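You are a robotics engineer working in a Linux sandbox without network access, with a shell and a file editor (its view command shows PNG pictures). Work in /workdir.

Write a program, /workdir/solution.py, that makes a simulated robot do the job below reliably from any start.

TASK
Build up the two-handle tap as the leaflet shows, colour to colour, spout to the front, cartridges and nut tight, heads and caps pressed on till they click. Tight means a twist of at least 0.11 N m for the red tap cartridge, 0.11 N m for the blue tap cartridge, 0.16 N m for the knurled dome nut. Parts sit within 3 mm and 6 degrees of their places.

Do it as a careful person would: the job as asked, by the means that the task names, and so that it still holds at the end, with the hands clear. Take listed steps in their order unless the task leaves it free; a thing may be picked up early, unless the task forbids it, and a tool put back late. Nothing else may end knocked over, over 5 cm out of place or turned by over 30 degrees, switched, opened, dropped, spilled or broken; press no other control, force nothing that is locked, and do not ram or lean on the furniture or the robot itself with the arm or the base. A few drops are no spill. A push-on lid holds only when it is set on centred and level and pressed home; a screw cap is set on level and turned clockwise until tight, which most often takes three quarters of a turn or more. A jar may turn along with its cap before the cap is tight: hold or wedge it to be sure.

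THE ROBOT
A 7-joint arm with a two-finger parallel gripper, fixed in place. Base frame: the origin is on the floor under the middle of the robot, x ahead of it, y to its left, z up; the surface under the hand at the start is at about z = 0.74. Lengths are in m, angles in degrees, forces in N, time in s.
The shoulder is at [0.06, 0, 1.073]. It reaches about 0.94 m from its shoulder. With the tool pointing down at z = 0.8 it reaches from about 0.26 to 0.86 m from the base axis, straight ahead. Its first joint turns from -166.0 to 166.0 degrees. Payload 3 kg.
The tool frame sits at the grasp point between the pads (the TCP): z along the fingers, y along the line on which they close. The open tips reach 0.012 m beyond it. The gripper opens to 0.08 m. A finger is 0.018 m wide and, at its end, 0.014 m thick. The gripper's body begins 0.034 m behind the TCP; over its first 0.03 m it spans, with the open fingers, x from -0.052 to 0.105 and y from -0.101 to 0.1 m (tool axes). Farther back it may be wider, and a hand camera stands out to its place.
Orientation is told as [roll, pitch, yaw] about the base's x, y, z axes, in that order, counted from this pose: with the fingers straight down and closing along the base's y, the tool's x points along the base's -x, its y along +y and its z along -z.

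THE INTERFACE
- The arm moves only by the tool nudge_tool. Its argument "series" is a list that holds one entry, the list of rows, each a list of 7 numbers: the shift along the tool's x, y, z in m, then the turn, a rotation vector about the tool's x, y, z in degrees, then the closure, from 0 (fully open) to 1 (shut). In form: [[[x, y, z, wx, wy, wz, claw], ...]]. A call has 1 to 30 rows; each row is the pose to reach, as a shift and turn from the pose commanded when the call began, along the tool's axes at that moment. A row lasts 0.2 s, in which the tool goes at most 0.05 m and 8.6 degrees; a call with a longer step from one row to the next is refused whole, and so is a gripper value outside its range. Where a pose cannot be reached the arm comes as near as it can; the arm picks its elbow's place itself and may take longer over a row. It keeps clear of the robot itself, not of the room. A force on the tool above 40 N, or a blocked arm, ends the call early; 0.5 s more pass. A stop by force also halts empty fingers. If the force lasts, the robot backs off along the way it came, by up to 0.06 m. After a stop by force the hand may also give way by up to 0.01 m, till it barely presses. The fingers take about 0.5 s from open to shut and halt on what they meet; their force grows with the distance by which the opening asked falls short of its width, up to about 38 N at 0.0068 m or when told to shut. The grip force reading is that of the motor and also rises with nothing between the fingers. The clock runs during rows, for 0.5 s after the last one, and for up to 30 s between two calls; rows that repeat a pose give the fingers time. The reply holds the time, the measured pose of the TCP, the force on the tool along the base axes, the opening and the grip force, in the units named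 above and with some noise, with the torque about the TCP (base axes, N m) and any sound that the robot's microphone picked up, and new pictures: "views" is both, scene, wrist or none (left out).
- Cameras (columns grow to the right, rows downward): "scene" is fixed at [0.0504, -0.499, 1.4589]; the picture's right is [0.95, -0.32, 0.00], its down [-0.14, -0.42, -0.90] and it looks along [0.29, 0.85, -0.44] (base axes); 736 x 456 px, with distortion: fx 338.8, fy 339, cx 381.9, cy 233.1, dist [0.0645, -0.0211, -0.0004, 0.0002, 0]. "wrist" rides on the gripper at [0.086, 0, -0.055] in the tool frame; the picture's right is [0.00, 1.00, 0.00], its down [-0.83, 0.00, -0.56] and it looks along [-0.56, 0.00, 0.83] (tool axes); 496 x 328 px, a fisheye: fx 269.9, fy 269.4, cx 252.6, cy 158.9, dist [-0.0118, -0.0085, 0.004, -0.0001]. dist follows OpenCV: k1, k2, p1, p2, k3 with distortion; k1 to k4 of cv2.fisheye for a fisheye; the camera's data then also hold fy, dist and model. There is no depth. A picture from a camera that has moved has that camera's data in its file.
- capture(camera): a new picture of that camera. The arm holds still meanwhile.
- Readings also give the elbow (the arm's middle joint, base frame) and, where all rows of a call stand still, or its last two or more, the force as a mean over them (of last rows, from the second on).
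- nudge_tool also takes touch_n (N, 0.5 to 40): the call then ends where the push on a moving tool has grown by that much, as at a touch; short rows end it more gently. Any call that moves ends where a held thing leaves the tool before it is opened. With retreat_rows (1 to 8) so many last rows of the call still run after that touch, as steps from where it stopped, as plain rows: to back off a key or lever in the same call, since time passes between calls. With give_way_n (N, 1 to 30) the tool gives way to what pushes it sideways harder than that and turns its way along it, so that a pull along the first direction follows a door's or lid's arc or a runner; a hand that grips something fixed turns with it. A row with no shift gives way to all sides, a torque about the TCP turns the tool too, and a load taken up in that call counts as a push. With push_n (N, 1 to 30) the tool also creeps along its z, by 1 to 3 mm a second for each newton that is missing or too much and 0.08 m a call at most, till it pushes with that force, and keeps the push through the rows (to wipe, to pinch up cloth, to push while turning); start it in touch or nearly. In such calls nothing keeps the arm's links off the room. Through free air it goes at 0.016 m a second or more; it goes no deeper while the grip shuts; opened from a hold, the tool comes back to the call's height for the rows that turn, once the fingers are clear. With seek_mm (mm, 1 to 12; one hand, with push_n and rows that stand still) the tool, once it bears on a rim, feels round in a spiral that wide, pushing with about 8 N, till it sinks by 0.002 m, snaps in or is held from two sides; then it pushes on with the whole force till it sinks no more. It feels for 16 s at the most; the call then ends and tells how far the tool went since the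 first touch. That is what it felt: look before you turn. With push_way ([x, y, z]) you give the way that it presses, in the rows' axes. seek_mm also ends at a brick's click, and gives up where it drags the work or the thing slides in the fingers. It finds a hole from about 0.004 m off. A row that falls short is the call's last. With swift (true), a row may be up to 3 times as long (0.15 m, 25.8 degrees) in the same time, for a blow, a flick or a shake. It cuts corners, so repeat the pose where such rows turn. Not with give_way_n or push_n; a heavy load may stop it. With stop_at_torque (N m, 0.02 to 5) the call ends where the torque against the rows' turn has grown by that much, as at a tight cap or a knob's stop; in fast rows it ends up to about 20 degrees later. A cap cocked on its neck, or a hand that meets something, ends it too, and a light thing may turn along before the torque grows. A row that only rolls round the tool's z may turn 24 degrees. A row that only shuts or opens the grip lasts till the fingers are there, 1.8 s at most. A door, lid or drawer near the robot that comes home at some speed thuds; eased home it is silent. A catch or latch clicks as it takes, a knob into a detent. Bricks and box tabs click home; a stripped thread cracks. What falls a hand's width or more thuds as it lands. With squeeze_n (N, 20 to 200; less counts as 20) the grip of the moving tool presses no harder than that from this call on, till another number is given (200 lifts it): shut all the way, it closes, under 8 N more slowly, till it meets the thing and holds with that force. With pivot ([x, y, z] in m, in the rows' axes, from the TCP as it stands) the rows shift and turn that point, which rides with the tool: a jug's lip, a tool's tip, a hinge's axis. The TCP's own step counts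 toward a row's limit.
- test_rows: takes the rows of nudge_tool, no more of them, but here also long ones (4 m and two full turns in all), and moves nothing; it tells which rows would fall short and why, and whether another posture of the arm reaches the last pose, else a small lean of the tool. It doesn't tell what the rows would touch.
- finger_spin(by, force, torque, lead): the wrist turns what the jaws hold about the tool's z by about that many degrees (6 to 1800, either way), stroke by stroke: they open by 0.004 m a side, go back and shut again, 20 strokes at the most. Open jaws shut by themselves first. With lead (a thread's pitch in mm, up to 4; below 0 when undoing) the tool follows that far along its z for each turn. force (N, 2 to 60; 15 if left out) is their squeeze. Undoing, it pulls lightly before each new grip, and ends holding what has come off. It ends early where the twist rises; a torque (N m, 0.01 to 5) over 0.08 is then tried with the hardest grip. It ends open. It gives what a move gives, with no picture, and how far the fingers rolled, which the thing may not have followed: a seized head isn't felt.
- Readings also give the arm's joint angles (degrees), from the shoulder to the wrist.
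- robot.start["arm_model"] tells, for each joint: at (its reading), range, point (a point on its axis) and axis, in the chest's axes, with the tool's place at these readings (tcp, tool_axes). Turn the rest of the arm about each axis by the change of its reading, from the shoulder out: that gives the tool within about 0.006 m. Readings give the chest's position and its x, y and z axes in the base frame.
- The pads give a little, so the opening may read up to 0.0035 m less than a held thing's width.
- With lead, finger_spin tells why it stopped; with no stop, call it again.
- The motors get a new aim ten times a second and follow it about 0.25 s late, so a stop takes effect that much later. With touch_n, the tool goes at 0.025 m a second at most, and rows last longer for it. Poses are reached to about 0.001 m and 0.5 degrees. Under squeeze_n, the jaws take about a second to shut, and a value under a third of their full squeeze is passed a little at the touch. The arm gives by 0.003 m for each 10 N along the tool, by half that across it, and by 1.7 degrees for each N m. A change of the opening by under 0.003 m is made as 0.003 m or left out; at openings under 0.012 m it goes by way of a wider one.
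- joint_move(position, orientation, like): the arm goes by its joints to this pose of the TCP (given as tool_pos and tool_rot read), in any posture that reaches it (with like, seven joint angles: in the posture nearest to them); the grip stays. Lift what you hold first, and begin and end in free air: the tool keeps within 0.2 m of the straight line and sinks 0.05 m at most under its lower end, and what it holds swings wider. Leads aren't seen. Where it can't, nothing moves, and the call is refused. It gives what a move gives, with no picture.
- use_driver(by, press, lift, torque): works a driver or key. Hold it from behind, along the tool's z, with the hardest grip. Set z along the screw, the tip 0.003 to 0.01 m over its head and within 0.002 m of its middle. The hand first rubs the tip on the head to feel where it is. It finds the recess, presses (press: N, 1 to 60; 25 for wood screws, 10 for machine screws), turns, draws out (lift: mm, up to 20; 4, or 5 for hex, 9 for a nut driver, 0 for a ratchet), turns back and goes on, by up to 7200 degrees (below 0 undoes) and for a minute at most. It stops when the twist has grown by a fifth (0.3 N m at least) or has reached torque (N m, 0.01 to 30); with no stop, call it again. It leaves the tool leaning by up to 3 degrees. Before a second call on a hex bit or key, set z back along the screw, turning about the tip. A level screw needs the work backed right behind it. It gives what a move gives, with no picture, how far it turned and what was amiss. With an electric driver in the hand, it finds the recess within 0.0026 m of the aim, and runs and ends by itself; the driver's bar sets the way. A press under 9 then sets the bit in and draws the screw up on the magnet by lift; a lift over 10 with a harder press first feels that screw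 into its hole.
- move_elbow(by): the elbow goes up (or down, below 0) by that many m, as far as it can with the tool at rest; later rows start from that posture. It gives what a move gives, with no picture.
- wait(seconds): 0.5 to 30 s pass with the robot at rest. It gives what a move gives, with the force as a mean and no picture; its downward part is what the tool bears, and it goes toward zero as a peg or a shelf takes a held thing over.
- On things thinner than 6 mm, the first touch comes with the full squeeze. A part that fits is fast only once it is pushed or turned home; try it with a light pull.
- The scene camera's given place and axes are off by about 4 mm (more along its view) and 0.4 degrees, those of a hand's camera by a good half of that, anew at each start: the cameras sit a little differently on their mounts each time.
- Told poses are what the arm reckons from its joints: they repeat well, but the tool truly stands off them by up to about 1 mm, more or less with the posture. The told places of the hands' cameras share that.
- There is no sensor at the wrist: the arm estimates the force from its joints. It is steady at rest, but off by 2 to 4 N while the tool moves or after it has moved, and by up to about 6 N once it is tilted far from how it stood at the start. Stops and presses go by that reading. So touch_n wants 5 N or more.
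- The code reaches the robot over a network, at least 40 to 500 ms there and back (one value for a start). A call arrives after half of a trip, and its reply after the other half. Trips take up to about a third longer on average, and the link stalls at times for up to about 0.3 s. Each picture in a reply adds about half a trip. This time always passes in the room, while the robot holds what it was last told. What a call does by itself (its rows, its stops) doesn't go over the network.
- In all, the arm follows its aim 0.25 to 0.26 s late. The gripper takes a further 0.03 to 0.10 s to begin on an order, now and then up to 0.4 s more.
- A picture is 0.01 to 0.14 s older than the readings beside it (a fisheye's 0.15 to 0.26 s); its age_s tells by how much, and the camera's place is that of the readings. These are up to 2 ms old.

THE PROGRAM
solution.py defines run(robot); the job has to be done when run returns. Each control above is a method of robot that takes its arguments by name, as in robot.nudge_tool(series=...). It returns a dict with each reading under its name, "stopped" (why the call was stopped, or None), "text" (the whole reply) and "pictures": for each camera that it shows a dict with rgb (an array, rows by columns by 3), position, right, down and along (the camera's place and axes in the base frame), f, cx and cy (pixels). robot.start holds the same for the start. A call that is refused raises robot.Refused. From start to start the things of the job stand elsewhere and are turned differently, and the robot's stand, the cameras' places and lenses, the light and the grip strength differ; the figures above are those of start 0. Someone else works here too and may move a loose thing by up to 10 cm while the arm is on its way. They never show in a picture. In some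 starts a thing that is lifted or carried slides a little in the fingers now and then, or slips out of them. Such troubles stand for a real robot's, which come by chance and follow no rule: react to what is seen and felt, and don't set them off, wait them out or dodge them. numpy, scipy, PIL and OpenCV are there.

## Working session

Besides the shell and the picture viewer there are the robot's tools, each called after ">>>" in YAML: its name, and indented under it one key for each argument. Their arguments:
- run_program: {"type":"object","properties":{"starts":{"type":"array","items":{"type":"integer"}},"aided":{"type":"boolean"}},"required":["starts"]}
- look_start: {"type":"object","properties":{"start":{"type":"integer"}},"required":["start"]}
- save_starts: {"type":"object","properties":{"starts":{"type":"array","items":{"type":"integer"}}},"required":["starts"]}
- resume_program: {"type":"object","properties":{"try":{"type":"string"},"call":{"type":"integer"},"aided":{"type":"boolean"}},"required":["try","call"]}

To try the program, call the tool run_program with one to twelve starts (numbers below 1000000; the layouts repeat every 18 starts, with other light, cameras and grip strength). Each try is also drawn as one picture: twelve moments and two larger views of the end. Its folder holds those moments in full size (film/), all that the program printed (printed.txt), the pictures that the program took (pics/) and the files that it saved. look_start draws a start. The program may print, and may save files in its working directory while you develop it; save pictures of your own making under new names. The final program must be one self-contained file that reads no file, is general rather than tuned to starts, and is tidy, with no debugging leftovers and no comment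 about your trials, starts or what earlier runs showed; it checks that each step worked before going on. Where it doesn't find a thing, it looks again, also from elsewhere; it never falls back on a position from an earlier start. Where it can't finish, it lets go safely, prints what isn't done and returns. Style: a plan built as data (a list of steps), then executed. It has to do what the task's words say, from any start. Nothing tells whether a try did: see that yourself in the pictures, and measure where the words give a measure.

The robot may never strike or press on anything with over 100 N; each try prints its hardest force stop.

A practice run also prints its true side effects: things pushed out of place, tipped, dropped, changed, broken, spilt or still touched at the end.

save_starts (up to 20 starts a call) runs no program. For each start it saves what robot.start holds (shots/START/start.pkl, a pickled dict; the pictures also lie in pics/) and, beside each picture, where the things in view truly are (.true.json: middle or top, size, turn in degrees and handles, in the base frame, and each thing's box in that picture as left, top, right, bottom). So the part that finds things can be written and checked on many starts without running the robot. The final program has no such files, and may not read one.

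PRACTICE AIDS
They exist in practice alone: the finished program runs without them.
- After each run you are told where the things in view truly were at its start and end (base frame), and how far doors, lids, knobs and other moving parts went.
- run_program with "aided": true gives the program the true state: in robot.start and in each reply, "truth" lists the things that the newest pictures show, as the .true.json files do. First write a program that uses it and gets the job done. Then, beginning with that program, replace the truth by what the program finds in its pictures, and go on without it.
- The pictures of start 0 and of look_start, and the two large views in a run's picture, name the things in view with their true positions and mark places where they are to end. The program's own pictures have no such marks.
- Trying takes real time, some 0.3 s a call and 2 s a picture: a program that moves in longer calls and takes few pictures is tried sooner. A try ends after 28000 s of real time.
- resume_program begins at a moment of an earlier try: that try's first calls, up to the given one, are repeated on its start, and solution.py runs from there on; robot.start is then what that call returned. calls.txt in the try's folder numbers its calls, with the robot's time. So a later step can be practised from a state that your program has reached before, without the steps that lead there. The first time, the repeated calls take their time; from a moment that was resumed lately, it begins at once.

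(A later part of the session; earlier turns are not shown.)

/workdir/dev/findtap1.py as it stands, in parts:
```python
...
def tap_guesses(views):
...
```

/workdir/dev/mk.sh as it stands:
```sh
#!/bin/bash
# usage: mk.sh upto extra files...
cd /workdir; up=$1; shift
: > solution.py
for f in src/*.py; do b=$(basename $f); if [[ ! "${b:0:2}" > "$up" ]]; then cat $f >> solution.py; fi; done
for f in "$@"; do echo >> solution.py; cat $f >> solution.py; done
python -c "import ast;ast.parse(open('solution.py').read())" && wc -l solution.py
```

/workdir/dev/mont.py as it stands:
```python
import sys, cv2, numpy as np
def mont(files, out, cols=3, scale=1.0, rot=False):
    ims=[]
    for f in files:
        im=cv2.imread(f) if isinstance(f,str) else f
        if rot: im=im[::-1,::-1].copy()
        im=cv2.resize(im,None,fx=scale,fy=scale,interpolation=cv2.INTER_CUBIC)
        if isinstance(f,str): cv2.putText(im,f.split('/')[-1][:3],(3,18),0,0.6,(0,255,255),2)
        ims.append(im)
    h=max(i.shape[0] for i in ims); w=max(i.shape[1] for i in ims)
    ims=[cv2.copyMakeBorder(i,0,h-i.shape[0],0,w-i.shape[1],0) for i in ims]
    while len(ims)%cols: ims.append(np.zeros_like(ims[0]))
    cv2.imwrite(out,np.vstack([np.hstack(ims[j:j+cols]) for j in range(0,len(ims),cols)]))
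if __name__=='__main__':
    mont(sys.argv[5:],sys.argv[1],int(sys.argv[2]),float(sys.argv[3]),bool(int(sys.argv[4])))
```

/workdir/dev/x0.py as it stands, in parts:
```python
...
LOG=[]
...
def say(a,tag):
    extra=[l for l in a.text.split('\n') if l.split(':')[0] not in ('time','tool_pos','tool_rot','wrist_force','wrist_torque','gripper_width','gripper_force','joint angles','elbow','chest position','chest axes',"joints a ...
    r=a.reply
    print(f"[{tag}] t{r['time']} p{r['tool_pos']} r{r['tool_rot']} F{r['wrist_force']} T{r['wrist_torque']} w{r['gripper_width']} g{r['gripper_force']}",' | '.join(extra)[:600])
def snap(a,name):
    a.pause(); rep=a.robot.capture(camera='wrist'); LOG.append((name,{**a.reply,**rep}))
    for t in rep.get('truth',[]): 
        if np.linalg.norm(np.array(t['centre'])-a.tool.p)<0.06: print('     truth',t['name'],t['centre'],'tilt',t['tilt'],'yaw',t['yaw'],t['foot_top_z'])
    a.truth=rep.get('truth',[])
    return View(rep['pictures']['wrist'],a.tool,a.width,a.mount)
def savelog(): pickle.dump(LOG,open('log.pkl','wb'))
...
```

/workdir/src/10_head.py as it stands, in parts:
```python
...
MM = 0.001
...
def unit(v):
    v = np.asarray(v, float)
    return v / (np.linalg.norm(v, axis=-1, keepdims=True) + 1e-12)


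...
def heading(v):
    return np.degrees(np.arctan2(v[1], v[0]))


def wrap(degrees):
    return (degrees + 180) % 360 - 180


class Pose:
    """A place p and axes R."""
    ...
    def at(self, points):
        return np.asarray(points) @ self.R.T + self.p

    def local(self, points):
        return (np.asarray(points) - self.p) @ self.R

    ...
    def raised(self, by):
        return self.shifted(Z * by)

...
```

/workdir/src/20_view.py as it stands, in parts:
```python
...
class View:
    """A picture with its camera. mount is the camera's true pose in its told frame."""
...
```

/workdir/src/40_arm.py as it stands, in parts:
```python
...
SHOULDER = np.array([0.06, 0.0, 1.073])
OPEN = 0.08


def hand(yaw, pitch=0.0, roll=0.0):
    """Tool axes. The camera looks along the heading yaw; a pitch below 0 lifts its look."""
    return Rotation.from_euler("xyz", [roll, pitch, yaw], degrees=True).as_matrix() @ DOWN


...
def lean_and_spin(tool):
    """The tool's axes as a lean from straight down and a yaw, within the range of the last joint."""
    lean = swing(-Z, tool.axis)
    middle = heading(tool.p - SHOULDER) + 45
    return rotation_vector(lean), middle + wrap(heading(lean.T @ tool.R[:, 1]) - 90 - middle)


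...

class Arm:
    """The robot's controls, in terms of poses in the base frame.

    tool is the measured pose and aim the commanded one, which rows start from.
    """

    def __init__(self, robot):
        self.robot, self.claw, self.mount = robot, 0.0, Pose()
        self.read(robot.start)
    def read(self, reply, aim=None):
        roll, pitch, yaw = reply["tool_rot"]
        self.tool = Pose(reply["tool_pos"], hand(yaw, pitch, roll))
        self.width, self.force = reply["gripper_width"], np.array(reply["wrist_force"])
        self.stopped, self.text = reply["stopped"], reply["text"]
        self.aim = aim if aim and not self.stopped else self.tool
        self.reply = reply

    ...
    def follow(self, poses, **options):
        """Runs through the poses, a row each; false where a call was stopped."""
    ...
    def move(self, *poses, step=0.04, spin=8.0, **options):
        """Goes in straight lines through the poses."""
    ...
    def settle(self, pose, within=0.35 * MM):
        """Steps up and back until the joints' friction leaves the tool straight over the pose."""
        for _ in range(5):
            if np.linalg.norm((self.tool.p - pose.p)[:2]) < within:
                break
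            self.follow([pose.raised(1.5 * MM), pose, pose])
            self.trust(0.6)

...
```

>>> resume_program:
  try: "runs/012_start9"
  call: 273
  aided: true

```text
start 9: the program ran to its end; ended at 773 s after 117 calls; force stops 4, the hardest at 102 N; side effects: none; picture: runs/013_start9/film.png
truly, at the start (base frame, m): base ring middle [0.115, 0.661, 0.744], turned 121.0 degrees; valve shroud middle [0.104, 0.4, 0.756], turned -104.0 degrees; base ring middle [0.075, 0.508, 0.744], turned -149.0 degrees; valve shroud middle [0.192, 0.478, 0.756], turned -11.0 degrees; glide ring middle [0.414, 0.439, 0.742], turned 171.0 degrees; glide ring middle [0.516, 0.404, 0.742], turned 10.0 degrees; swivel spout middle [0.666, 0.502, 0.794], turned -10.0 degrees; red tap cartridge middle [0.215, 0.571, 0.77], turned 2.0 degrees; red tap head middle [0.356, 0.363, 0.754], turned 15.0 degrees; red index cap middle [0.298, 0.468, 0.747], turned 130.0 degrees; blue tap cartridge middle [0.155, 0.569, 0.77], turned 2.0 degrees; blue tap head middle [0.279, 0.392, 0.754], turned 11.0 degrees; blue index cap middle [0.352, 0.458, 0.747], turned -14.0 degrees; knurled dome nut middle [0.48, 0.464, 0.752], turned -96.0 degrees
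truly, at the end (base frame, m): base ring middle [0.311, 0.575, 0.788], turned 76.0 degrees; valve shroud middle [0.31, 0.576, 0.808], turned 121.0 degrees; base ring middle [0.49, 0.574, 0.788], turned 165.0 degrees; valve shroud middle [0.49, 0.576, 0.808], turned 32.0 degrees; glide ring middle [0.4, 0.575, 0.832], turned 70.0 degrees; swivel spout middle [0.4, 0.494, 0.827], turned 0.0 degrees; red tap cartridge middle [0.31, 0.575, 0.813], turned 158.0 degrees; red tap head middle [0.356, 0.363, 0.754], turned 15.0 degrees; red index cap middle [0.298, 0.468, 0.747], turned 130.0 degrees; blue tap head middle [0.49, 0.575, 0.84], turned -168.0 degrees; blue index cap middle [0.352, 0.458, 0.747], turned -14.0 degrees; knurled dome nut middle [0.48, 0.464, 0.752], turned -96.0 degrees; tap leaflet middle [0.394, 0.742, 0.873], turned -2.0 degrees; spout rest middle [0.667, 0.506, 0.763], turned -10.0 degrees; valve block middle [0.185, 0.57, 0.748], turned 2.0 degrees
39 ] [0.298, 0.468, 0.747]
[at grasp] t735.3 p[0.3015, 0.4699, 0.7788] r[4.8, -0.9, 0.0] F[0.4, -0.5, 2.1] T[0.18, -0.14, -0.13] w0.0398 g0.1 stops so far: 4, the hardest at 102 N | stopped in row 3: the force on the tool passed its limit at 102 N (the readings are from after the stop); the commanded pose is now the measured one
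[gripped] t737.1 p[0.3014, 0.4697, 0.7787] r[4.7, -0.9, 0.1] F[0.5, 0.3, 2.7] T[-0.05, -0.03, -0.02] w0.0 g23.6 mean force: [0.46, 0.28, 2.64] | stops so far: 4, the hardest at 102 N
[lifted] t738.5 p[0.298, 0.4676, 0.8271] r[0.0, 0.2, 0.0] F[-0.8, -0.5, 1.1] T[0.33, -0.23, -0.18] w0.0 g23.0 stops so far: 4, the hardest at 102 N
  in hand [ 0.0037 -0.0059  0.0392] [0.16 0.27 0.01] (0.04476799815893173, 0.8947368421052632)
[over] t747.7 p[0.4874, 0.5734, 0.8982] r[0.2, 0.2, 179.6] F[-0.3, 0.5, 1.6] T[0.05, -0.06, -0.07] w0.0 g23.5 stops so far: 4, the hardest at 102 N
   rel [ 0.  -0.1 14.9]
     truth blue tap head [0.49, 0.575, 0.84] tilt 1 yaw -168.0 [0.826, 0.855]
[down] t751.5 p[0.4874, 0.5736, 0.881] r[-0.2, -0.1, 179.6] F[-0.5, 0.2, 1.5] T[0.11, -0.26, 0.08] w0.0 g23.3 stops so far: 4, the hardest at 102 N
   rel [ 0.   0.1 -2.3]
     truth blue tap head [0.49, 0.575, 0.84] tilt 1 yaw -168.0 [0.826, 0.855]
[push 10] t755.8 p[0.4869, 0.5735, 0.8659] r[-0.2, -0.2, 179.6] F[-1.6, -0.4, 5.9] T[-0.07, -0.19, -0.03] w0.0 g23.5 mean force: [-0.73, -0.07, 3.02] | stops so far: 4, the hardest at 102 N
   rel [ -0.5   0.  -17.4]
[push 15] t758.3 p[0.4866, 0.5736, 0.8657] r[-0.1, 0.0, 179.6] F[-3.8, -3.4, 15.0] T[-0.17, -0.22, -0.07] w0.0 g23.6 mean force: [-3.64, -3.18, 14.24] | stops so far: 4, the hardest at 102 N
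   rel [ -0.8   0.1 -17.6]
[push 20] t760.8 p[0.4866, 0.5736, 0.8657] r[-0.1, 0.0, 179.6] F[-5.8, -3.8, 20.3] T[-0.24, -0.19, -0.08] w0.0 g23.2 mean force: [-5.47, -3.92, 19.61] | stops so far: 4, the hardest at 102 N
   rel [ -0.8   0.1 -17.6]
[push 25] t763.2 p[0.4866, 0.5737, 0.8657] r[-0.1, 0.0, 179.6] F[-7.1, -5.6, 25.6] T[-0.31, -0.17, -0.08] w0.0 g22.9 mean force: [-6.55, -5.68, 24.62] | stops so far: 4, the hardest at 102 N
   rel [ -0.8   0.2 -17.6]
[push 30] t765.7 p[0.4866, 0.5737, 0.8657] r[-0.1, 0.1, 179.6] F[-8.4, -7.3, 30.9] T[-0.36, -0.13, -0.08] w0.0 g23.6 mean force: [-8.02, -6.86, 29.54] | stops so far: 4, the hardest at 102 N
   rel [ -0.8   0.2 -17.6]
     truth valve shroud [0.49, 0.576, 0.808] tilt 0 yaw 32.0 [0.792, 0.824]
     truth blue tap head [0.49, 0.575, 0.84] tilt 0 yaw -168.0 [0.826, 0.854]
```

```bash
cd /workdir; cat runs/013_start9/printed.txt | cut -c1-700 | grep -v "truth base\|truth valve\|cartridge \[\|truth glide"
```

```text
== knurled dome nut seen at [0.478  0.4643 0.739 ] [0.48, 0.464, 0.752]
[at grasp] t607.8 p[0.4808, 0.4668, 0.777] r[-5.1, 1.6, -179.7] F[-1.2, -0.2, 2.7] T[0.0, -0.27, -0.05] w0.0499 g0.1 stops so far: 2, the hardest at 51 N | stopped in row 2: the force on the tool passed its limit at 45 N (the readings are from after the stop); the commanded pose is now the measured one
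[gripped] t609.3 p[0.4814, 0.4664, 0.7772] r[-4.1, 1.3, -179.7] F[-0.8, -0.9, 4.6] T[0.46, -0.25, -0.02] w0.0 g23.3 mean force: [-0.74, -0.88, 4.41] | stops so far: 2, the hardest at 51 N
[lifted] t610.8 p[0.4792, 0.4647, 0.8234] r[1.3, -0.5, 179.8] F[-1.0, 0.4, 1.5] T[0.02, -0.24, -0.06] w0.0 g23.5 stops so far: 2, the hardest at 51 N
  in hand [-0.0043  0.0048  0.0378] [-0.47  0.43 -0.03] (0.04466989263892174, 0.8913043478260869)
[over] t623.6 p[0.405, 0.572, 0.8903] r[0.1, 0.0, 149.7] F[-1.7, 0.3, 2.3] T[0.06, -0.43, -0.05] w0.0 g23.8 stops so far: 2, the hardest at 51 N
   rel [ 0.2  0.3 19.4]
[down] t627.7 p[0.4047, 0.5712, 0.8682] r[0.1, 0.0, 149.7] F[-0.7, 0.4, 2.2] T[0.08, -0.17, -0.01] w0.0 g22.7 stops so far: 2, the hardest at 51 N
   rel [-0.1 -0.5 -2.7]
[spin] t631.9 p[0.4046, 0.5712, 0.8682] r[0.1, 0.0, 149.7] F[-0.7, 0.4, 2.1] T[0.08, -0.17, -0.01] w0.0 g23.3 mean force: [-0.75, 0.38, 2.05] | stops so far: 2, the hardest at 51 N | fingers rolled: 0.0 | strokes: 0 | stopped: the jaws are shut, and hold nothing
   rel [-0.2 -0.5 -2.7]
   keys [('stopped', 'the jaws are shut, and hold nothing'), ('time', 631.9), ('tool_pos', [0.4046, 0.5712, 0.8682]), ('tool_rot', [0.1, 0.0, 149.7]), ('wrist_force', [-0.7, 0.4, 2.1]), ('mean force', [-0.75, 0.38, 2.05]), ('wrist_torque', [0.08, -0.17, -0.01]), ('gripper_width', 0.0), ('gripper_force', 23.3), ('joint angles', [33.3, 39.0, 29.2, 98.9, -24.1, 48.6, -76.3]), ('elbow', [0.2511, 0.1739, 1.273]), ('chest position', [0.0001, 0.0001, 1.073]), ('chest axes', [[1.0, 0.0, 0.0], [0.0, 1.0, 0.0], [0.0, 0.0, 1.0]]), ('stops so far', '2, the hardest at 51 N'), ('fingers rolled', 0.0), ('strokes', 0), ('pictures', {})]
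[spin] t636.0 p[0.4046, 0.5712, 0.8682] r[0.1, 0.0, 149.7] F[-0.7, 0.5, 2.0] T[0.07, -0.17, -0.01] w0.0 g23.4 mean force: [-0.76, 0.43, 2.05] | stops so far: 2, the hardest at 51 N | fingers rolled: 0.0 | strokes: 0 | stopped: the jaws are shut, and hold nothing
   rel [-0.2 -0.5 -2.7]
   keys [('stopped', 'the jaws are shut, and hold nothing'), ('time', 636.0), ('tool_pos', [0.4046, 0.5712, 0.8682]), ('tool_rot', [0.1, 0.0, 149.7]), ('wrist_force', [-0.7, 0.5, 2.0]), ('mean force', [-0.76, 0.43, 2.05]), ('wrist_torque', [0.07, -0.17, -0.01]), ('gripper_width', 0.0), ('gripper_force', 23.4), ('joint angles', [33.3, 39.0, 29.2, 98.9, -24.1, 48.6, -76.3]), ('elbow', [0.2511, 0.1739, 1.273]), ('chest position', [0.0001, 0.0001, 1.073]), ('chest axes', [[1.0, 0.0, 0.0], [0.0, 1.0, 0.0], [0.0, 0.0, 1.0]]), ('stops so far', '2, the hardest at 51 N'), ('fingers rolled', 0.0), ('strokes', 0), ('pictures', {})]
[spin] t640.3 p[0.4046, 0.5712, 0.8683] r[0.1, 0.0, 149.7] F[-0.7, 0.4, 2.1] T[0.08, -0.17, 0.0] w0.0 g23.1 mean force: [-0.76, 0.43, 2.07] | stops so far: 2, the hardest at 51 N | fingers rolled: 0.0 | strokes: 0 | stopped: the jaws are shut, and hold nothing
   rel [-0.2 -0.5 -2.6]
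   keys [('stopped', 'the jaws are shut, and hold nothing'), ('time', 640.3), ('tool_pos', [0.4046, 0.5712, 0.8683]), ('tool_rot', [0.1, 0.0, 149.7]), ('wrist_force', [-0.7, 0.4, 2.1]), ('mean force', [-0.76, 0.43, 2.07]), ('wrist_torque', [0.08, -0.17, 0.0]), ('gripper_width', 0.0), ('gripper_force', 23.1), ('joint angles', [33.3, 39.0, 29.2, 98.9, -24.1, 48.6, -76.3]), ('elbow', [0.2511, 0.1739, 1.273]), ('chest position', [0.0001, 0.0001, 1.073]), ('chest axes', [[1.0, 0.0, 0.0], [0.0, 1.0, 0.0], [0.0, 0.0, 1.0]]), ('stops so far', '2, the hardest at 51 N'), ('fingers rolled', 0.0), ('strokes', 0), ('pictures', {})]
== blue tap head seen at [0.2799 0.3907 0.7391] [0.279, 0.392, 0.754]
[at grasp] t665.8 p[0.2796, 0.3909, 0.7581] r[0.2, 0.1, 0.2] F[-1.1, -0.1, 1.8] T[0.06, -0.22, 0.01] w0.0601 g0.2 stops so far: 2, the hardest at 51 N
[gripped] t667.7 p[0.2794, 0.3911, 0.7582] r[0.2, 0.1, 0.1] F[-1.1, 0.0, 1.8] T[0.05, -0.16, 0.01] w0.0433 g30.4 mean force: [-1.04, 0.03, 1.78] | stops so far: 2, the hardest at 51 N
[lifted] t669.3 p[0.2798, 0.3908, 0.8285] r[0.2, 0.1, 0.1] F[-0.3, 0.6, 0.8] T[0.03, -0.29, -0.07] w0.0433 g29.8 stops so far: 2, the hardest at 51 N
     truth blue tap head [0.279, 0.392, 0.824] tilt 0 yaw 11.0 [0.81, 0.838]
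  in hand [-0.0006 -0.0004  0.0191] [ 0.67  0.37 -0.81] (0.45874130725860596, 0.6695278969957081)
[over] t686.1 p[0.4919, 0.5732, 0.8621] r[0.1, 0.0, 179.4] F[-2.0, 1.7, 0.7] T[-0.09, -0.38, -0.09] w0.0433 g29.5 stops so far: 2, the hardest at 51 N
   rel [ 0.2 -0.3 19.9]
     truth blue tap head [0.491, 0.574, 0.858] tilt 0 yaw -170.0 [0.844, 0.872]
[down] t689.7 p[0.4911, 0.5743, 0.8558] r[0.1, 0.0, 179.4] F[-2.0, 0.7, 0.8] T[0.05, -0.34, -0.11] w0.0429 g29.1 stops so far: 2, the hardest at 51 N | stopped in row 4: the force on the tool changed by as much as was asked; the commanded pose now lies on the row's line, as far along as the tool got
   rel [-0.6  0.8 13.6]
     truth blue tap head [0.49, 0.574, 0.852] tilt 2 yaw -169.0 [0.837, 0.867]
[push 10] t694.1 p[0.4911, 0.5742, 0.8494] r[-0.2, 0.1, 179.4] F[-3.1, 0.3, 7.7] T[0.01, -0.22, 0.07] w0.0429 g29.3 mean force: [-1.59, 2.29, 5.82] | stops so far: 2, the hardest at 51 N
   rel [-0.6  0.7  7.2]
[push 15] t696.6 p[0.491, 0.5744, 0.8482] r[-0.4, 0.2, 179.4] F[-2.9, -0.2, 13.7] T[0.05, -0.28, 0.02] w0.0429 g29.3 mean force: [-2.73, 0.02, 12.94] | stops so far: 2, the hardest at 51 N
   rel [-0.7  0.9  6. ]
[push 20] t699.0 p[0.4912, 0.574, 0.8436] r[-0.3, 0.3, 179.4] F[-6.9, -5.5, 19.7] T[-0.1, -0.27, 0.01] w0.0429 g29.2 mean force: [-5.39, -3.46, 17.29] | heard: snap | stops so far: 2, the hardest at 51 N
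   rel [-0.5  0.5  1.4]
[push 25] t701.5 p[0.4912, 0.5741, 0.8436] r[-0.3, 0.4, 179.4] F[-8.4, -7.8, 25.1] T[-0.12, -0.3, 0.02] w0.0429 g29.1 mean force: [-8.01, -7.32, 23.96] | stops so far: 2, the hardest at 51 N
   rel [-0.5  0.6  1.4]
[push 30] t703.9 p[0.4912, 0.5741, 0.8435] r[-0.3, 0.5, 179.4] F[-9.3, -9.4, 28.7] T[-0.16, -0.32, 0.02] w0.0429 g29.0 mean force: [-9.28, -9.32, 28.69] | stops so far: 2, the hardest at 51 N
   rel [-0.5  0.6  1.3]
     truth blue tap head [0.49, 0.575, 0.84] tilt 1 yaw -168.0 [0.825, 0.855]
     truth blue tap head [0.49, 0.575, 0.84] tilt 1 yaw -168.0 [0.826, 0.855]
== red index cap seen at [0.2983 0.4671 0.739 ] [0.298, 0.468, 0.747]
[at grasp] t735.3 p[0.3015, 0.4699, 0.7788] r[4.8, -0.9, 0.0] F[0.4, -0.5, 2.1] T[0.18, -0.14, -0.13] w0.0398 g0.1 stops so far: 4, the hardest at 102 N | stopped in row 3: the force on the tool passed its limit at 102 N (the readings are from after the stop); the commanded pose is now the measured one
[gripped] t737.1 p[0.3014, 0.4697, 0.7787] r[4.7, -0.9, 0.1] F[0.5, 0.3, 2.7] T[-0.05, -0.03, -0.02] w0.0 g23.6 mean force: [0.46, 0.28, 2.64] | stops so far: 4, the hardest at 102 N
[lifted] t738.5 p[0.298, 0.4676, 0.8271] r[0.0, 0.2, 0.0] F[-0.8, -0.5, 1.1] T[0.33, -0.23, -0.18] w0.0 g23.0 stops so far: 4, the hardest at 102 N
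  in hand [ 0.0037 -0.0059  0.0392] [0.16 0.27 0.01] (0.04476799815893173, 0.8947368421052632)
[over] t747.7 p[0.4874, 0.5734, 0.8982] r[0.2, 0.2, 179.6] F[-0.3, 0.5, 1.6] T[0.05, -0.06, -0.07] w0.0 g23.5 stops so far: 4, the hardest at 102 N
   rel [ 0.  -0.1 14.9]
     truth blue tap head [0.49, 0.575, 0.84] tilt 1 yaw -168.0 [0.826, 0.855]
[down] t751.5 p[0.4874, 0.5736, 0.881] r[-0.2, -0.1, 179.6] F[-0.5, 0.2, 1.5] T[0.11, -0.26, 0.08] w0.0 g23.3 stops so far: 4, the hardest at 102 N
   rel [ 0.   0.1 -2.3]
     truth blue tap head [0.49, 0.575, 0.84] tilt 1 yaw -168.0 [0.826, 0.855]
[push 10] t755.8 p[0.4869, 0.5735, 0.8659] r[-0.2, -0.2, 179.6] F[-1.6, -0.4, 5.9] T[-0.07, -0.19, -0.03] w0.0 g23.5 mean force: [-0.73, -0.07, 3.02] | stops so far: 4, the hardest at 102 N
   rel [ -0.5   0.  -17.4]
[push 15] t758.3 p[0.4866, 0.5736, 0.8657] r[-0.1, 0.0, 179.6] F[-3.8, -3.4, 15.0] T[-0.17, -0.22, -0.07] w0.0 g23.6 mean force: [-3.64, -3.18, 14.24] | stops so far: 4, the hardest at 102 N
   rel [ -0.8   0.1 -17.6]
[push 20] t760.8 p[0.4866, 0.5736, 0.8657] r[-0.1, 0.0, 179.6] F[-5.8, -3.8, 20.3] T[-0.24, -0.19, -0.08] w0.0 g23.2 mean force: [-5.47, -3.92, 19.61] | stops so far: 4, the hardest at 102 N
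   rel [ -0.8   0.1 -17.6]
[push 25] t763.2 p[0.4866, 0.5737, 0.8657] r[-0.1, 0.0, 179.6] F[-7.1, -5.6, 25.6] T[-0.31, -0.17, -0.08] w0.0 g22.9 mean force: [-6.55, -5.68, 24.62] | stops so far: 4, the hardest at 102 N
   rel [ -0.8   0.2 -17.6]
[push 30] t765.7 p[0.4866, 0.5737, 0.8657] r[-0.1, 0.1, 179.6] F[-8.4, -7.3, 30.9] T[-0.36, -0.13, -0.08] w0.0 g23.6 mean force: [-8.02, -6.86, 29.54] | stops so far: 4, the hardest at 102 N
   rel [ -0.8   0.2 -17.6]
     truth blue tap head [0.49, 0.575, 0.84] tilt 0 yaw -168.0 [0.826, 0.854]
```

```bash
cd /workdir; cat >> src/40_arm.py <<'EOF'
EOF
python - <<'EOF'
s=open('/workdir/src/40_arm.py').read()
s=s.replace('''class Arm:''','''def wrist_centre(tool):
    """Where the forearm ends when it leans toward the shoulder."""
    flange = tool.p - 0.207 * tool.axis
    home = SHOULDER - flange
    return flange + 0.088 * unit(home - (home @ tool.axis) * tool.axis)


def reachable(tool, spare=0.008):
    spin = wrap(lean_and_spin(tool)[1] - heading(tool.p - SHOULDER) - 45)
    return 0.3 < np.linalg.norm(wrist_centre(tool) - SHOULDER) < 0.719 - spare and abs(spin) < 140


def viewpoint(target, yaw, pitch, distance):
    """The tool pose from which the hand's camera looks at the target."""
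    R = hand(yaw, pitch)
    return Pose(target - R @ (CAMERA + distance * CAMERA_LOOK), R)


class Arm:''').replace('OPEN = 0.08\n','OPEN = 0.08\nCAMERA, CAMERA_LOOK = np.array([0.086, 0, -0.055]), unit([-0.56, 0, 0.83])\n')
s=s.replace('''            if np.linalg.norm((self.tool.p - pose.p)[:2]) < within:
                break
            self.follow([pose.raised(1.5 * MM), pose, pose])''','''            if np.linalg.norm((self.tool.p - pose.p)[:2]) < within or self.stopped:
                break
            self.follow([pose.raised(1.5 * MM), pose, pose], touch_n=TOUCH)''').replace('OPEN = 0.08\n','OPEN = 0.08\nTOUCH = 8\n')
open('/workdir/src/40_arm.py','w').write(s)
EOF
cat > dev/s1.py <<'EOF'
def run(robot):
    a=Arm(robot)
    LOG.append(('start',robot.start))
    tap0 = tap_guesses([View(p) for p in a.robot.start['pictures'].values()])[0][1]
    LOG.append(('tap_pose',(tap0.p,tap0.R)))
    ty = heading(tap0.R[:,1])
    def shoot(name,target,yaw,pitch,d):
        for k in range(8):
            p=viewpoint(target,yaw,pitch-5*k,d)
            if reachable(p): break
        else:
            print('skip',name,target,yaw); return
        top=max(a.aim.p[2],p.p[2])
        a.move(Pose([*a.aim.p[:2],top],a.aim.R),Pose([*p.p[:2],top],p.R),p,step=0.048); 
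        if a.stopped: say(a,'STOP')
        print(name,k,tap0.local(a.tool.p).round(3),a.reply['joint angles'],((a.tool.p-p.p)*1e3).round(1))
        snap(a,name)
    try:
        c=tap0.at([0,0,0.05])
        for yaw,pitch,d in ((0,0,.3),(-60,0,.22),(0,12,.2),(45,0,.2),(30,-20,.22),(-30,-20,.22)):
            shoot('tap',c,ty+yaw,pitch,d)
        for (u,v),yaw,pitch,d in (((0.25,-0.05),-70,5,0.36),((0.25,-0.05),-15,5,0.36),((0.22,-0.12),-45,28,0.33),((0,-0.17),0,25,0.33),((-0.22,-0.17),0,25,0.33),
            ((-0.33,-0.1),60,15,0.36),((-0.33,0.08),35,12,0.39),((-0.3,0.08),-10,22,0.39),((-0.3,-0.06),-55,10,0.38),((-0.1,-0.1),0,0,0.38)):
            shoot('survey',tap0.at([u,v,0]),ty+yaw,pitch,d)
    finally:
        savelog()
EOF
dev/mk.sh 40 dev/findtap1.py dev/x0.py dev/s1.py
```

```text
631 solution.py
```

>>> run_program:
  starts: [0,11]
  aided: true

```text
start 0: the program ran to its end; ended at 63 s after 45 calls; force stops 0; side effects: none; picture: runs/014_start0/film.png
truly, at the start (base frame, m): base ring middle [0.293, 0.201, 0.744], turned -57.0 degrees; valve shroud middle [0.327, 0.34, 0.756], turned -67.0 degrees; base ring middle [0.243, 0.266, 0.744], turned 96.0 degrees; valve shroud middle [0.418, 0.266, 0.756], turned -172.0 degrees; glide ring middle [0.578, -0.02, 0.742], turned -141.0 degrees; glide ring middle [0.563, 0.048, 0.742], turned -69.0 degrees; swivel spout middle [0.861, -0.102, 0.755], turned 70.0 degrees; red tap cartridge middle [0.481, 0.353, 0.77], turned -45.0 degrees; red tap head middle [0.502, 0.0, 0.754], turned -24.0 degrees; red index cap middle [0.489, 0.189, 0.747], turned -21.0 degrees; blue tap cartridge middle [0.438, 0.396, 0.77], turned -45.0 degrees; blue tap head middle [0.407, 0.152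, 0.754], turned -53.0 degrees; blue index cap middle [0.502, 0.122, 0.747], turned -17.0 degrees; knurled dome nut middle [0.707, 0.014, 0.752], turned -36.0 degrees; spout rest middle [0.767, -0.035, 0.763], turned -42.0 degrees
truly, at the end (base frame, m): base ring middle [0.293, 0.201, 0.744], turned -57.0 degrees; valve shroud middle [0.327, 0.34, 0.756], turned -67.0 degrees; base ring middle [0.243, 0.266, 0.744], turned 96.0 degrees; valve shroud middle [0.418, 0.266, 0.756], turned -172.0 degrees; glide ring middle [0.578, -0.02, 0.742], turned -141.0 degrees; glide ring middle [0.563, 0.048, 0.742], turned -69.0 degrees; swivel spout middle [0.861, -0.102, 0.755], turned 70.0 degrees; red tap cartridge middle [0.481, 0.353, 0.77], turned -45.0 degrees; red tap head middle [0.502, 0.0, 0.754], turned -24.0 degrees; red index cap middle [0.489, 0.189, 0.747], turned -21.0 degrees; blue tap cartridge middle [0.438, 0.396, 0.77], turned -45.0 degrees; blue tap head middle [0.407, 0.152, 0.754], turned -53.0 degrees; blue index cap middle [0.502, 0.122, 0.747], turned -17.0 degrees; knurled dome nut middle [0.707, 0.014, 0.752], turned -36.0 degrees; vent tube middle [0.308, 0.459, 0.784], turned -45.0 degrees; vent tube middle [0.261, 0.506, 0.784], turned -45.0 degrees
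tap 0 [ 0.    -0.082  0.244] [9.5, 1.0, 5.1, 131.0, 0.0, 48.1, -29.7] [0.2 0.1 0.6]
tap 0 [-0.032 -0.018  0.177] [15.0, 14.0, 5.8, 125.1, -2.0, 40.9, 37.9] [ 0.6 -0.  -0.7]
tap 0 [-0.    -0.003  0.164] [9.6, 24.3, 11.0, 109.6, -11.1, 57.9, -17.4] [-0.3 -0.1 -0.1]
tap 0 [ 0.018 -0.018  0.161] [-2.1, 19.6, 18.6, 120.7, -9.7, 40.8, -66.3] [0.1 0.3 0.4]
tap 0 [ 0.039 -0.068  0.157] [-19.1, 14.9, 28.6, 132.7, 24.4, 28.0, -87.2] [ 0.   0.4 -0.1]
tap 0 [-0.04  -0.068  0.157] [18.7, 7.1, -0.9, 148.0, -11.0, 5.1, 14.3] [-0.8 -0.   0.2]
survey 0 [ 0.162 -0.082  0.252] [8.3, 18.0, -8.3, 105.6, 5.4, 61.4, 23.1] [-0.  -0.5 -0.7]
survey 0 [ 0.226 -0.14   0.253] [-1.2, 18.8, -5.2, 104.4, -1.5, 61.1, -34.7] [0.6 0.4 0.5]
survey 0 [ 0.231 -0.109  0.24 ] [0.9, 42.0, -7.9, 67.6, 2.7, 98.5, -6.0] [ 0.  -0.3  0.4]
survey 0 [ 0.    -0.166  0.239] [13.0, 1.7, 1.3, 128.6, -13.0, 72.3, -23.6] [ 0.5  0.4 -0.6]
survey 0 [-0.22  -0.167  0.24 ] [25.4, -9.7, 14.3, 141.2, 0.1, 72.9, -5.3] [-0.4  0.1 -0.2]
survey 0 [-0.288 -0.124  0.265] [35.2, -14.7, 17.9, 143.3, -8.5, 60.3, -47.2] [-0.1 -0.1 -0.2]
survey 0 [-0.287  0.021  0.289] [34.9, 9.0, 15.4, 111.9, -8.6, 70.1, -25.4] [ 1.2  0.1 -0.6]
survey 0 [-0.304  0.058  0.298] [37.1, 22.9, 12.2, 90.1, 1.0, 88.7, 14.8] [-0.1 -0.2  0. ]
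survey 0 [-0.365 -0.105  0.277] [40.0, -13.1, 15.5, 140.3, 14.9, 57.4, 56.8] [ 0.1  0.2 -0.6]
skip survey [0.47586268 0.18934207 0.74      ] 44.29183118020893

start 11: the program ran to its end; ended at 66 s after 48 calls; force stops 0; side effects: none; picture: runs/014_start11/film.png
truly, at the start (base frame, m): base ring middle [0.044, 0.66, 0.744], turned -20.0 degrees; valve shroud middle [0.196, 0.608, 0.756], turned 120.0 degrees; base ring middle [0.027, 0.529, 0.744], turned 5.0 degrees; valve shroud middle [0.062, 0.833, 0.756], turned 1.0 degrees; glide ring middle [0.106, 0.531, 0.742], turned -176.0 degrees; glide ring middle [0.394, 0.597, 0.742], turned -33.0 degrees; swivel spout middle [0.606, 0.56, 0.775], turned 48.0 degrees; red tap cartridge middle [0.14, 0.74, 0.77], turned 0.0 degrees; red tap head middle [0.337, 0.526, 0.754], turned 66.0 degrees; red index cap middle [0.257, 0.58, 0.747], turned 105.0 degrees; blue tap cartridge middle [0.08, 0.74, 0.77], turned 0.0 degrees; blue tap head middle [0.249, 0.524, 0.754], turned -12.0 degrees; blue index cap middle [0.323, 0.638, 0.747], turned -25.0 degrees; knurled dome nut middle [0.475, 0.57, 0.752], turned -17.0 degrees; spout rest middle [0.582, 0.581, 0.763], turned 14.0 degrees
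truly, at the end (base frame, m): base ring middle [0.044, 0.66, 0.744], turned -20.0 degrees; valve shroud middle [0.196, 0.608, 0.756], turned 120.0 degrees; base ring middle [0.027, 0.529, 0.744], turned 5.0 degrees; valve shroud middle [0.062, 0.833, 0.756], turned 1.0 degrees; glide ring middle [0.106, 0.531, 0.742], turned -176.0 degrees; glide ring middle [0.394, 0.597, 0.742], turned -33.0 degrees; swivel spout middle [0.606, 0.56, 0.775], turned 48.0 degrees; red tap cartridge middle [0.14, 0.74, 0.77], turned 0.0 degrees; red tap head middle [0.337, 0.526, 0.754], turned 66.0 degrees; red index cap middle [0.257, 0.58, 0.747], turned 105.0 degrees; blue tap cartridge middle [0.08, 0.74, 0.77], turned 0.0 degrees; blue tap head middle [0.249, 0.524, 0.754], turned -12.0 degrees; blue index cap middle [0.323, 0.638, 0.747], turned -25.0 degrees; knurled dome nut middle [0.475, 0.57, 0.752], turned -17.0 degrees; valve block middle [0.11, 0.74, 0.748], turned 0.0 degrees; green teat cover middle [-0.05, 0.52, 0.762], turned 0.0 degrees
tap 0 [ 0.    -0.082  0.244] [57.6, 33.8, 10.3, 83.5, -6.5, 63.2, -20.9] [0.  0.2 0.5]
tap 0 [-0.032 -0.019  0.178] [68.6, 47.6, 1.9, 69.3, -1.7, 63.1, 40.5] [-0.2 -0.4  0.4]
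tap 2 [ 0.    -0.022  0.161] [60.8, 53.3, 11.3, 62.2, -10.8, 67.3, -17.8] [ 0.3 -0.2 -0.5]
tap 0 [ 0.019 -0.018  0.16 ] [55.5, 55.8, 18.7, 59.7, -16.7, 67.0, -61.9] [ 0.3 -0.2 -0.5]
tap 0 [ 0.039 -0.068  0.157] [39.7, 43.5, 25.7, 89.1, 0.6, 40.7, -63.0] [ 0.2 -0.3  0.2]
tap 0 [-0.039 -0.068  0.157] [71.2, 32.5, -2.2, 105.8, -4.9, 22.1, 13.7] [-0.2  0.1  0.3]
survey 1 [ 0.142 -0.09   0.243] [59.6, 49.3, -6.7, 57.1, 5.3, 73.7, 33.9] [ 0.3 -0.4 -0.3]
survey 1 [ 0.22  -0.162  0.244] [48.5, 46.6, -1.1, 61.4, 1.0, 72.1, -27.7] [-0.3 -0.4  0.2]
survey 4 [ 0.173 -0.168  0.23 ] [53.1, 45.0, -4.7, 64.8, 4.1, 78.3, 3.5] [ 0.1 -0.4  0.1]
survey 0 [-0.001 -0.167  0.239] [63.6, 34.8, 2.8, 79.6, -11.3, 88.8, -21.1] [-0.5  0.2 -0.3]
survey 0 [-0.22  -0.167  0.239] [75.6, 23.8, 9.2, 97.2, -5.8, 84.3, -3.2] [-0.   0.1 -0.3]
survey 0 [-0.288 -0.124  0.265] [78.4, 18.8, 16.4, 102.7, -18.8, 69.3, -47.4] [ 0.1 -0.   0.3]
survey 1 [-0.274 -0.     0.282] [80.8, 41.4, 14.0, 64.5, -13.3, 80.8, -30.4] [-0.4  0.2 -0.1]
survey 3 [-0.317 -0.017  0.282] [84.6, 38.1, 10.3, 69.4, -4.7, 79.8, 14.0] [ 0.  -0.2 -0.1]
survey 0 [-0.365 -0.105  0.278] [86.8, 19.4, 8.5, 99.7, 6.3, 66.2, 57.1] [0.1 0.1 0.5]
survey 0 [-0.1   -0.228  0.26 ] [66.0, 3.1, 2.9, 125.8, 0.0, 51.2, -21.1] [ 0.2 -1.2  0.5]
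```

```bash
cd /workdir; cat runs/014_start0/printed.txt | grep -v truth; ls runs/014_start0/pics | head -5; python dev/mont.py dev/m.png 4 0.9 1 $(ls runs/014_start0/pics/*wrist.png | tail -16)
```

```text
tap 0 [ 0.    -0.082  0.244] [9.5, 1.0, 5.1, 131.0, 0.0, 48.1, -29.7] [0.2 0.1 0.6]
tap 0 [-0.032 -0.018  0.177] [15.0, 14.0, 5.8, 125.1, -2.0, 40.9, 37.9] [ 0.6 -0.  -0.7]
tap 0 [-0.    -0.003  0.164] [9.6, 24.3, 11.0, 109.6, -11.1, 57.9, -17.4] [-0.3 -0.1 -0.1]
tap 0 [ 0.018 -0.018  0.161] [-2.1, 19.6, 18.6, 120.7, -9.7, 40.8, -66.3] [0.1 0.3 0.4]
tap 0 [ 0.039 -0.068  0.157] [-19.1, 14.9, 28.6, 132.7, 24.4, 28.0, -87.2] [ 0.   0.4 -0.1]
tap 0 [-0.04  -0.068  0.157] [18.7, 7.1, -0.9, 148.0, -11.0, 5.1, 14.3] [-0.8 -0.   0.2]
survey 0 [ 0.162 -0.082  0.252] [8.3, 18.0, -8.3, 105.6, 5.4, 61.4, 23.1] [-0.  -0.5 -0.7]
survey 0 [ 0.226 -0.14   0.253] [-1.2, 18.8, -5.2, 104.4, -1.5, 61.1, -34.7] [0.6 0.4 0.5]
survey 0 [ 0.231 -0.109  0.24 ] [0.9, 42.0, -7.9, 67.6, 2.7, 98.5, -6.0] [ 0.  -0.3  0.4]
survey 0 [ 0.    -0.166  0.239] [13.0, 1.7, 1.3, 128.6, -13.0, 72.3, -23.6] [ 0.5  0.4 -0.6]
survey 0 [-0.22  -0.167  0.24 ] [25.4, -9.7, 14.3, 141.2, 0.1, 72.9, -5.3] [-0.4  0.1 -0.2]
survey 0 [-0.288 -0.124  0.265] [35.2, -14.7, 17.9, 143.3, -8.5, 60.3, -47.2] [-0.1 -0.1 -0.2]
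survey 0 [-0.287  0.021  0.289] [34.9, 9.0, 15.4, 111.9, -8.6, 70.1, -25.4] [ 1.2  0.1 -0.6]
survey 0 [-0.304  0.058  0.298] [37.1, 22.9, 12.2, 90.1, 1.0, 88.7, 14.8] [-0.1 -0.2  0. ]
survey 0 [-0.365 -0.105  0.277] [40.0, -13.1, 15.5, 140.3, 14.9, 57.4, 56.8] [ 0.1  0.2 -0.6]
skip survey [0.47586268 0.18934207 0.74      ] 44.29183118020893
000_scene.json
000_scene.png
000_wrist.json
000_wrist.png
003_wrist.json
```

View /workdir/dev/m.png

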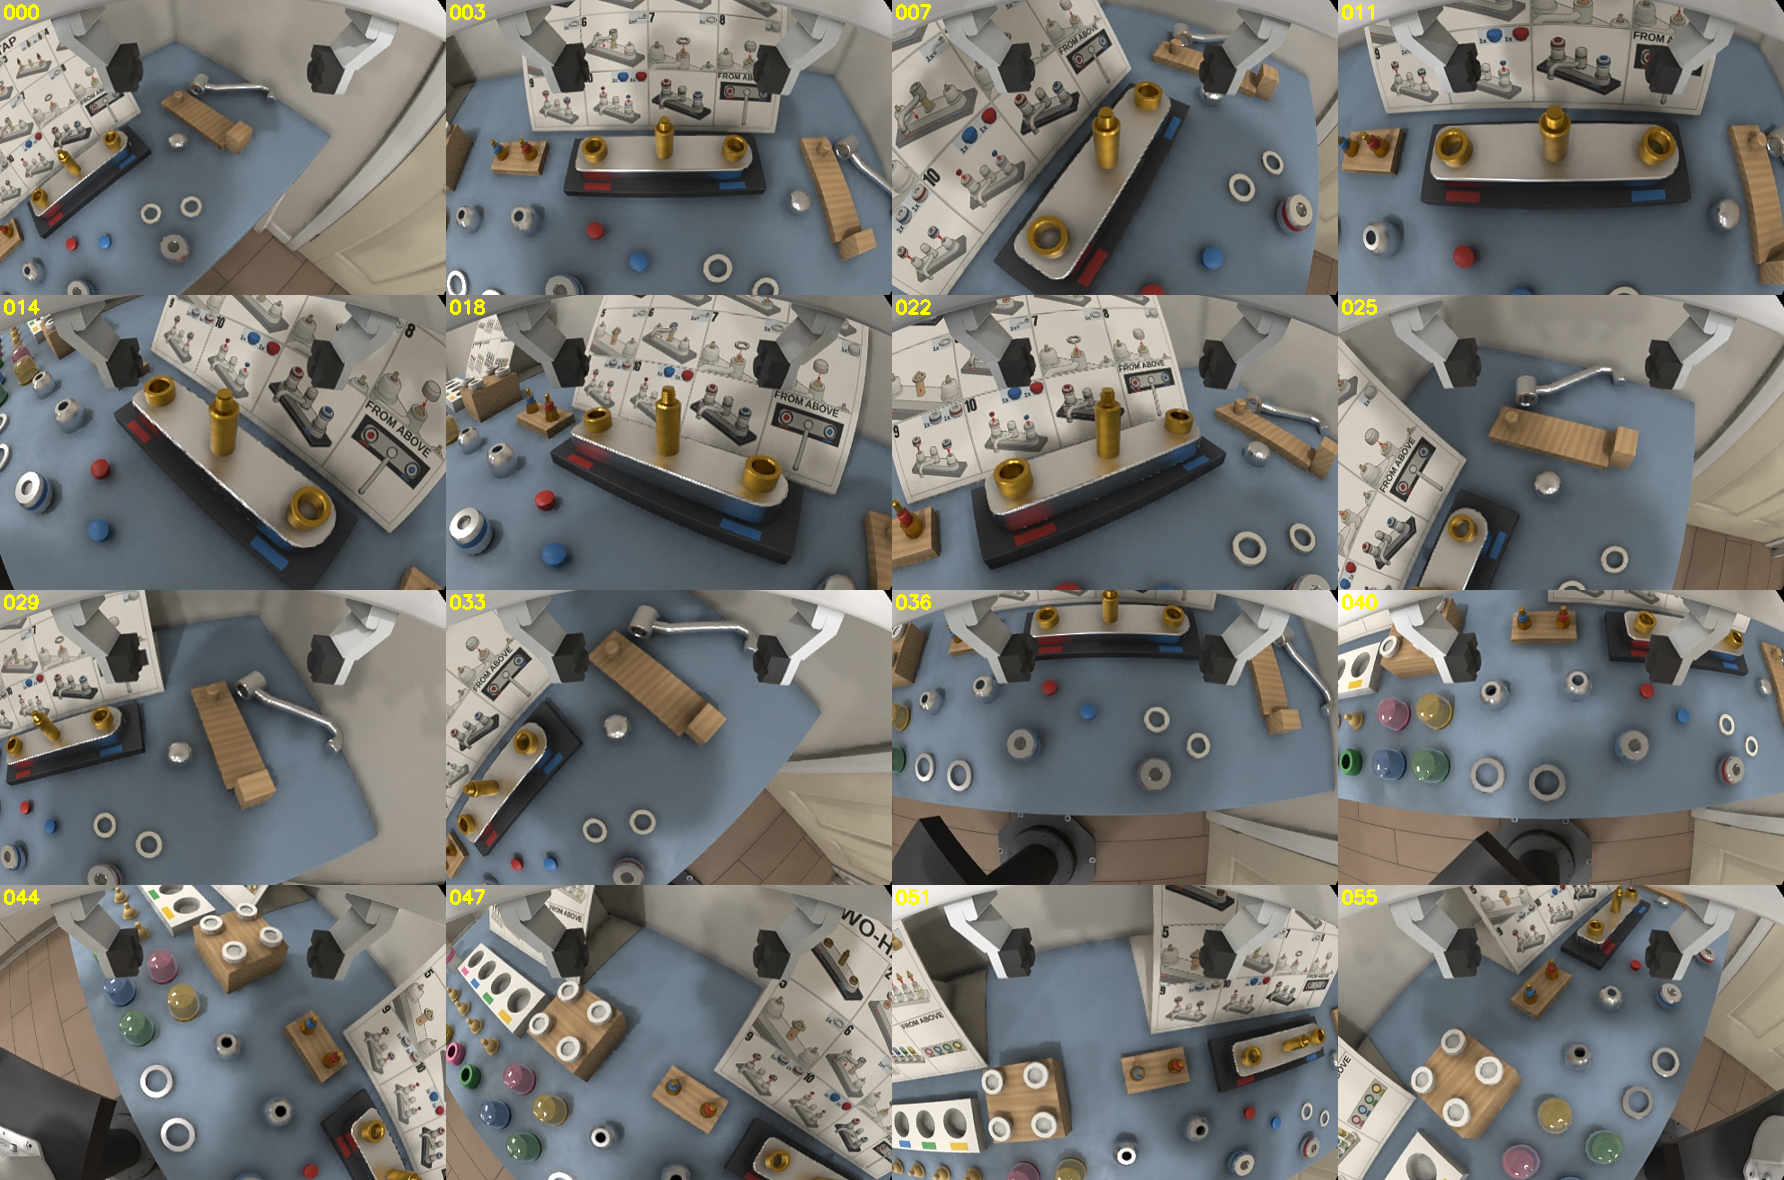

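```bash
cd /workdir; sed -i 's/return 0.3 < np.linalg.norm(wrist_centre/return 0.24 < np.linalg.norm(wrist_centre/' src/40_arm.py; sed -i "/print(name,k,tap0.local/d" dev/s1.py; sed -i "s/^    LOG.append(('start',robot.start))/    LOG.append(('start',robot.start)); global QUIET; QUIET=True/" dev/s1.py; sed -i "s/        if np.linalg.norm(np.array(t\['centre'\])-a.tool.p)<0.06:/        if not QUIET and np.linalg.norm(np.array(t['centre'])-a.tool.p)<0.06:/; s/^LOG=\[\]/LOG=[]; QUIET=False/" dev/x0.py; dev/mk.sh 40 dev/findtap1.py dev/x0.py dev/s1.py
```

```text
630 solution.py
```

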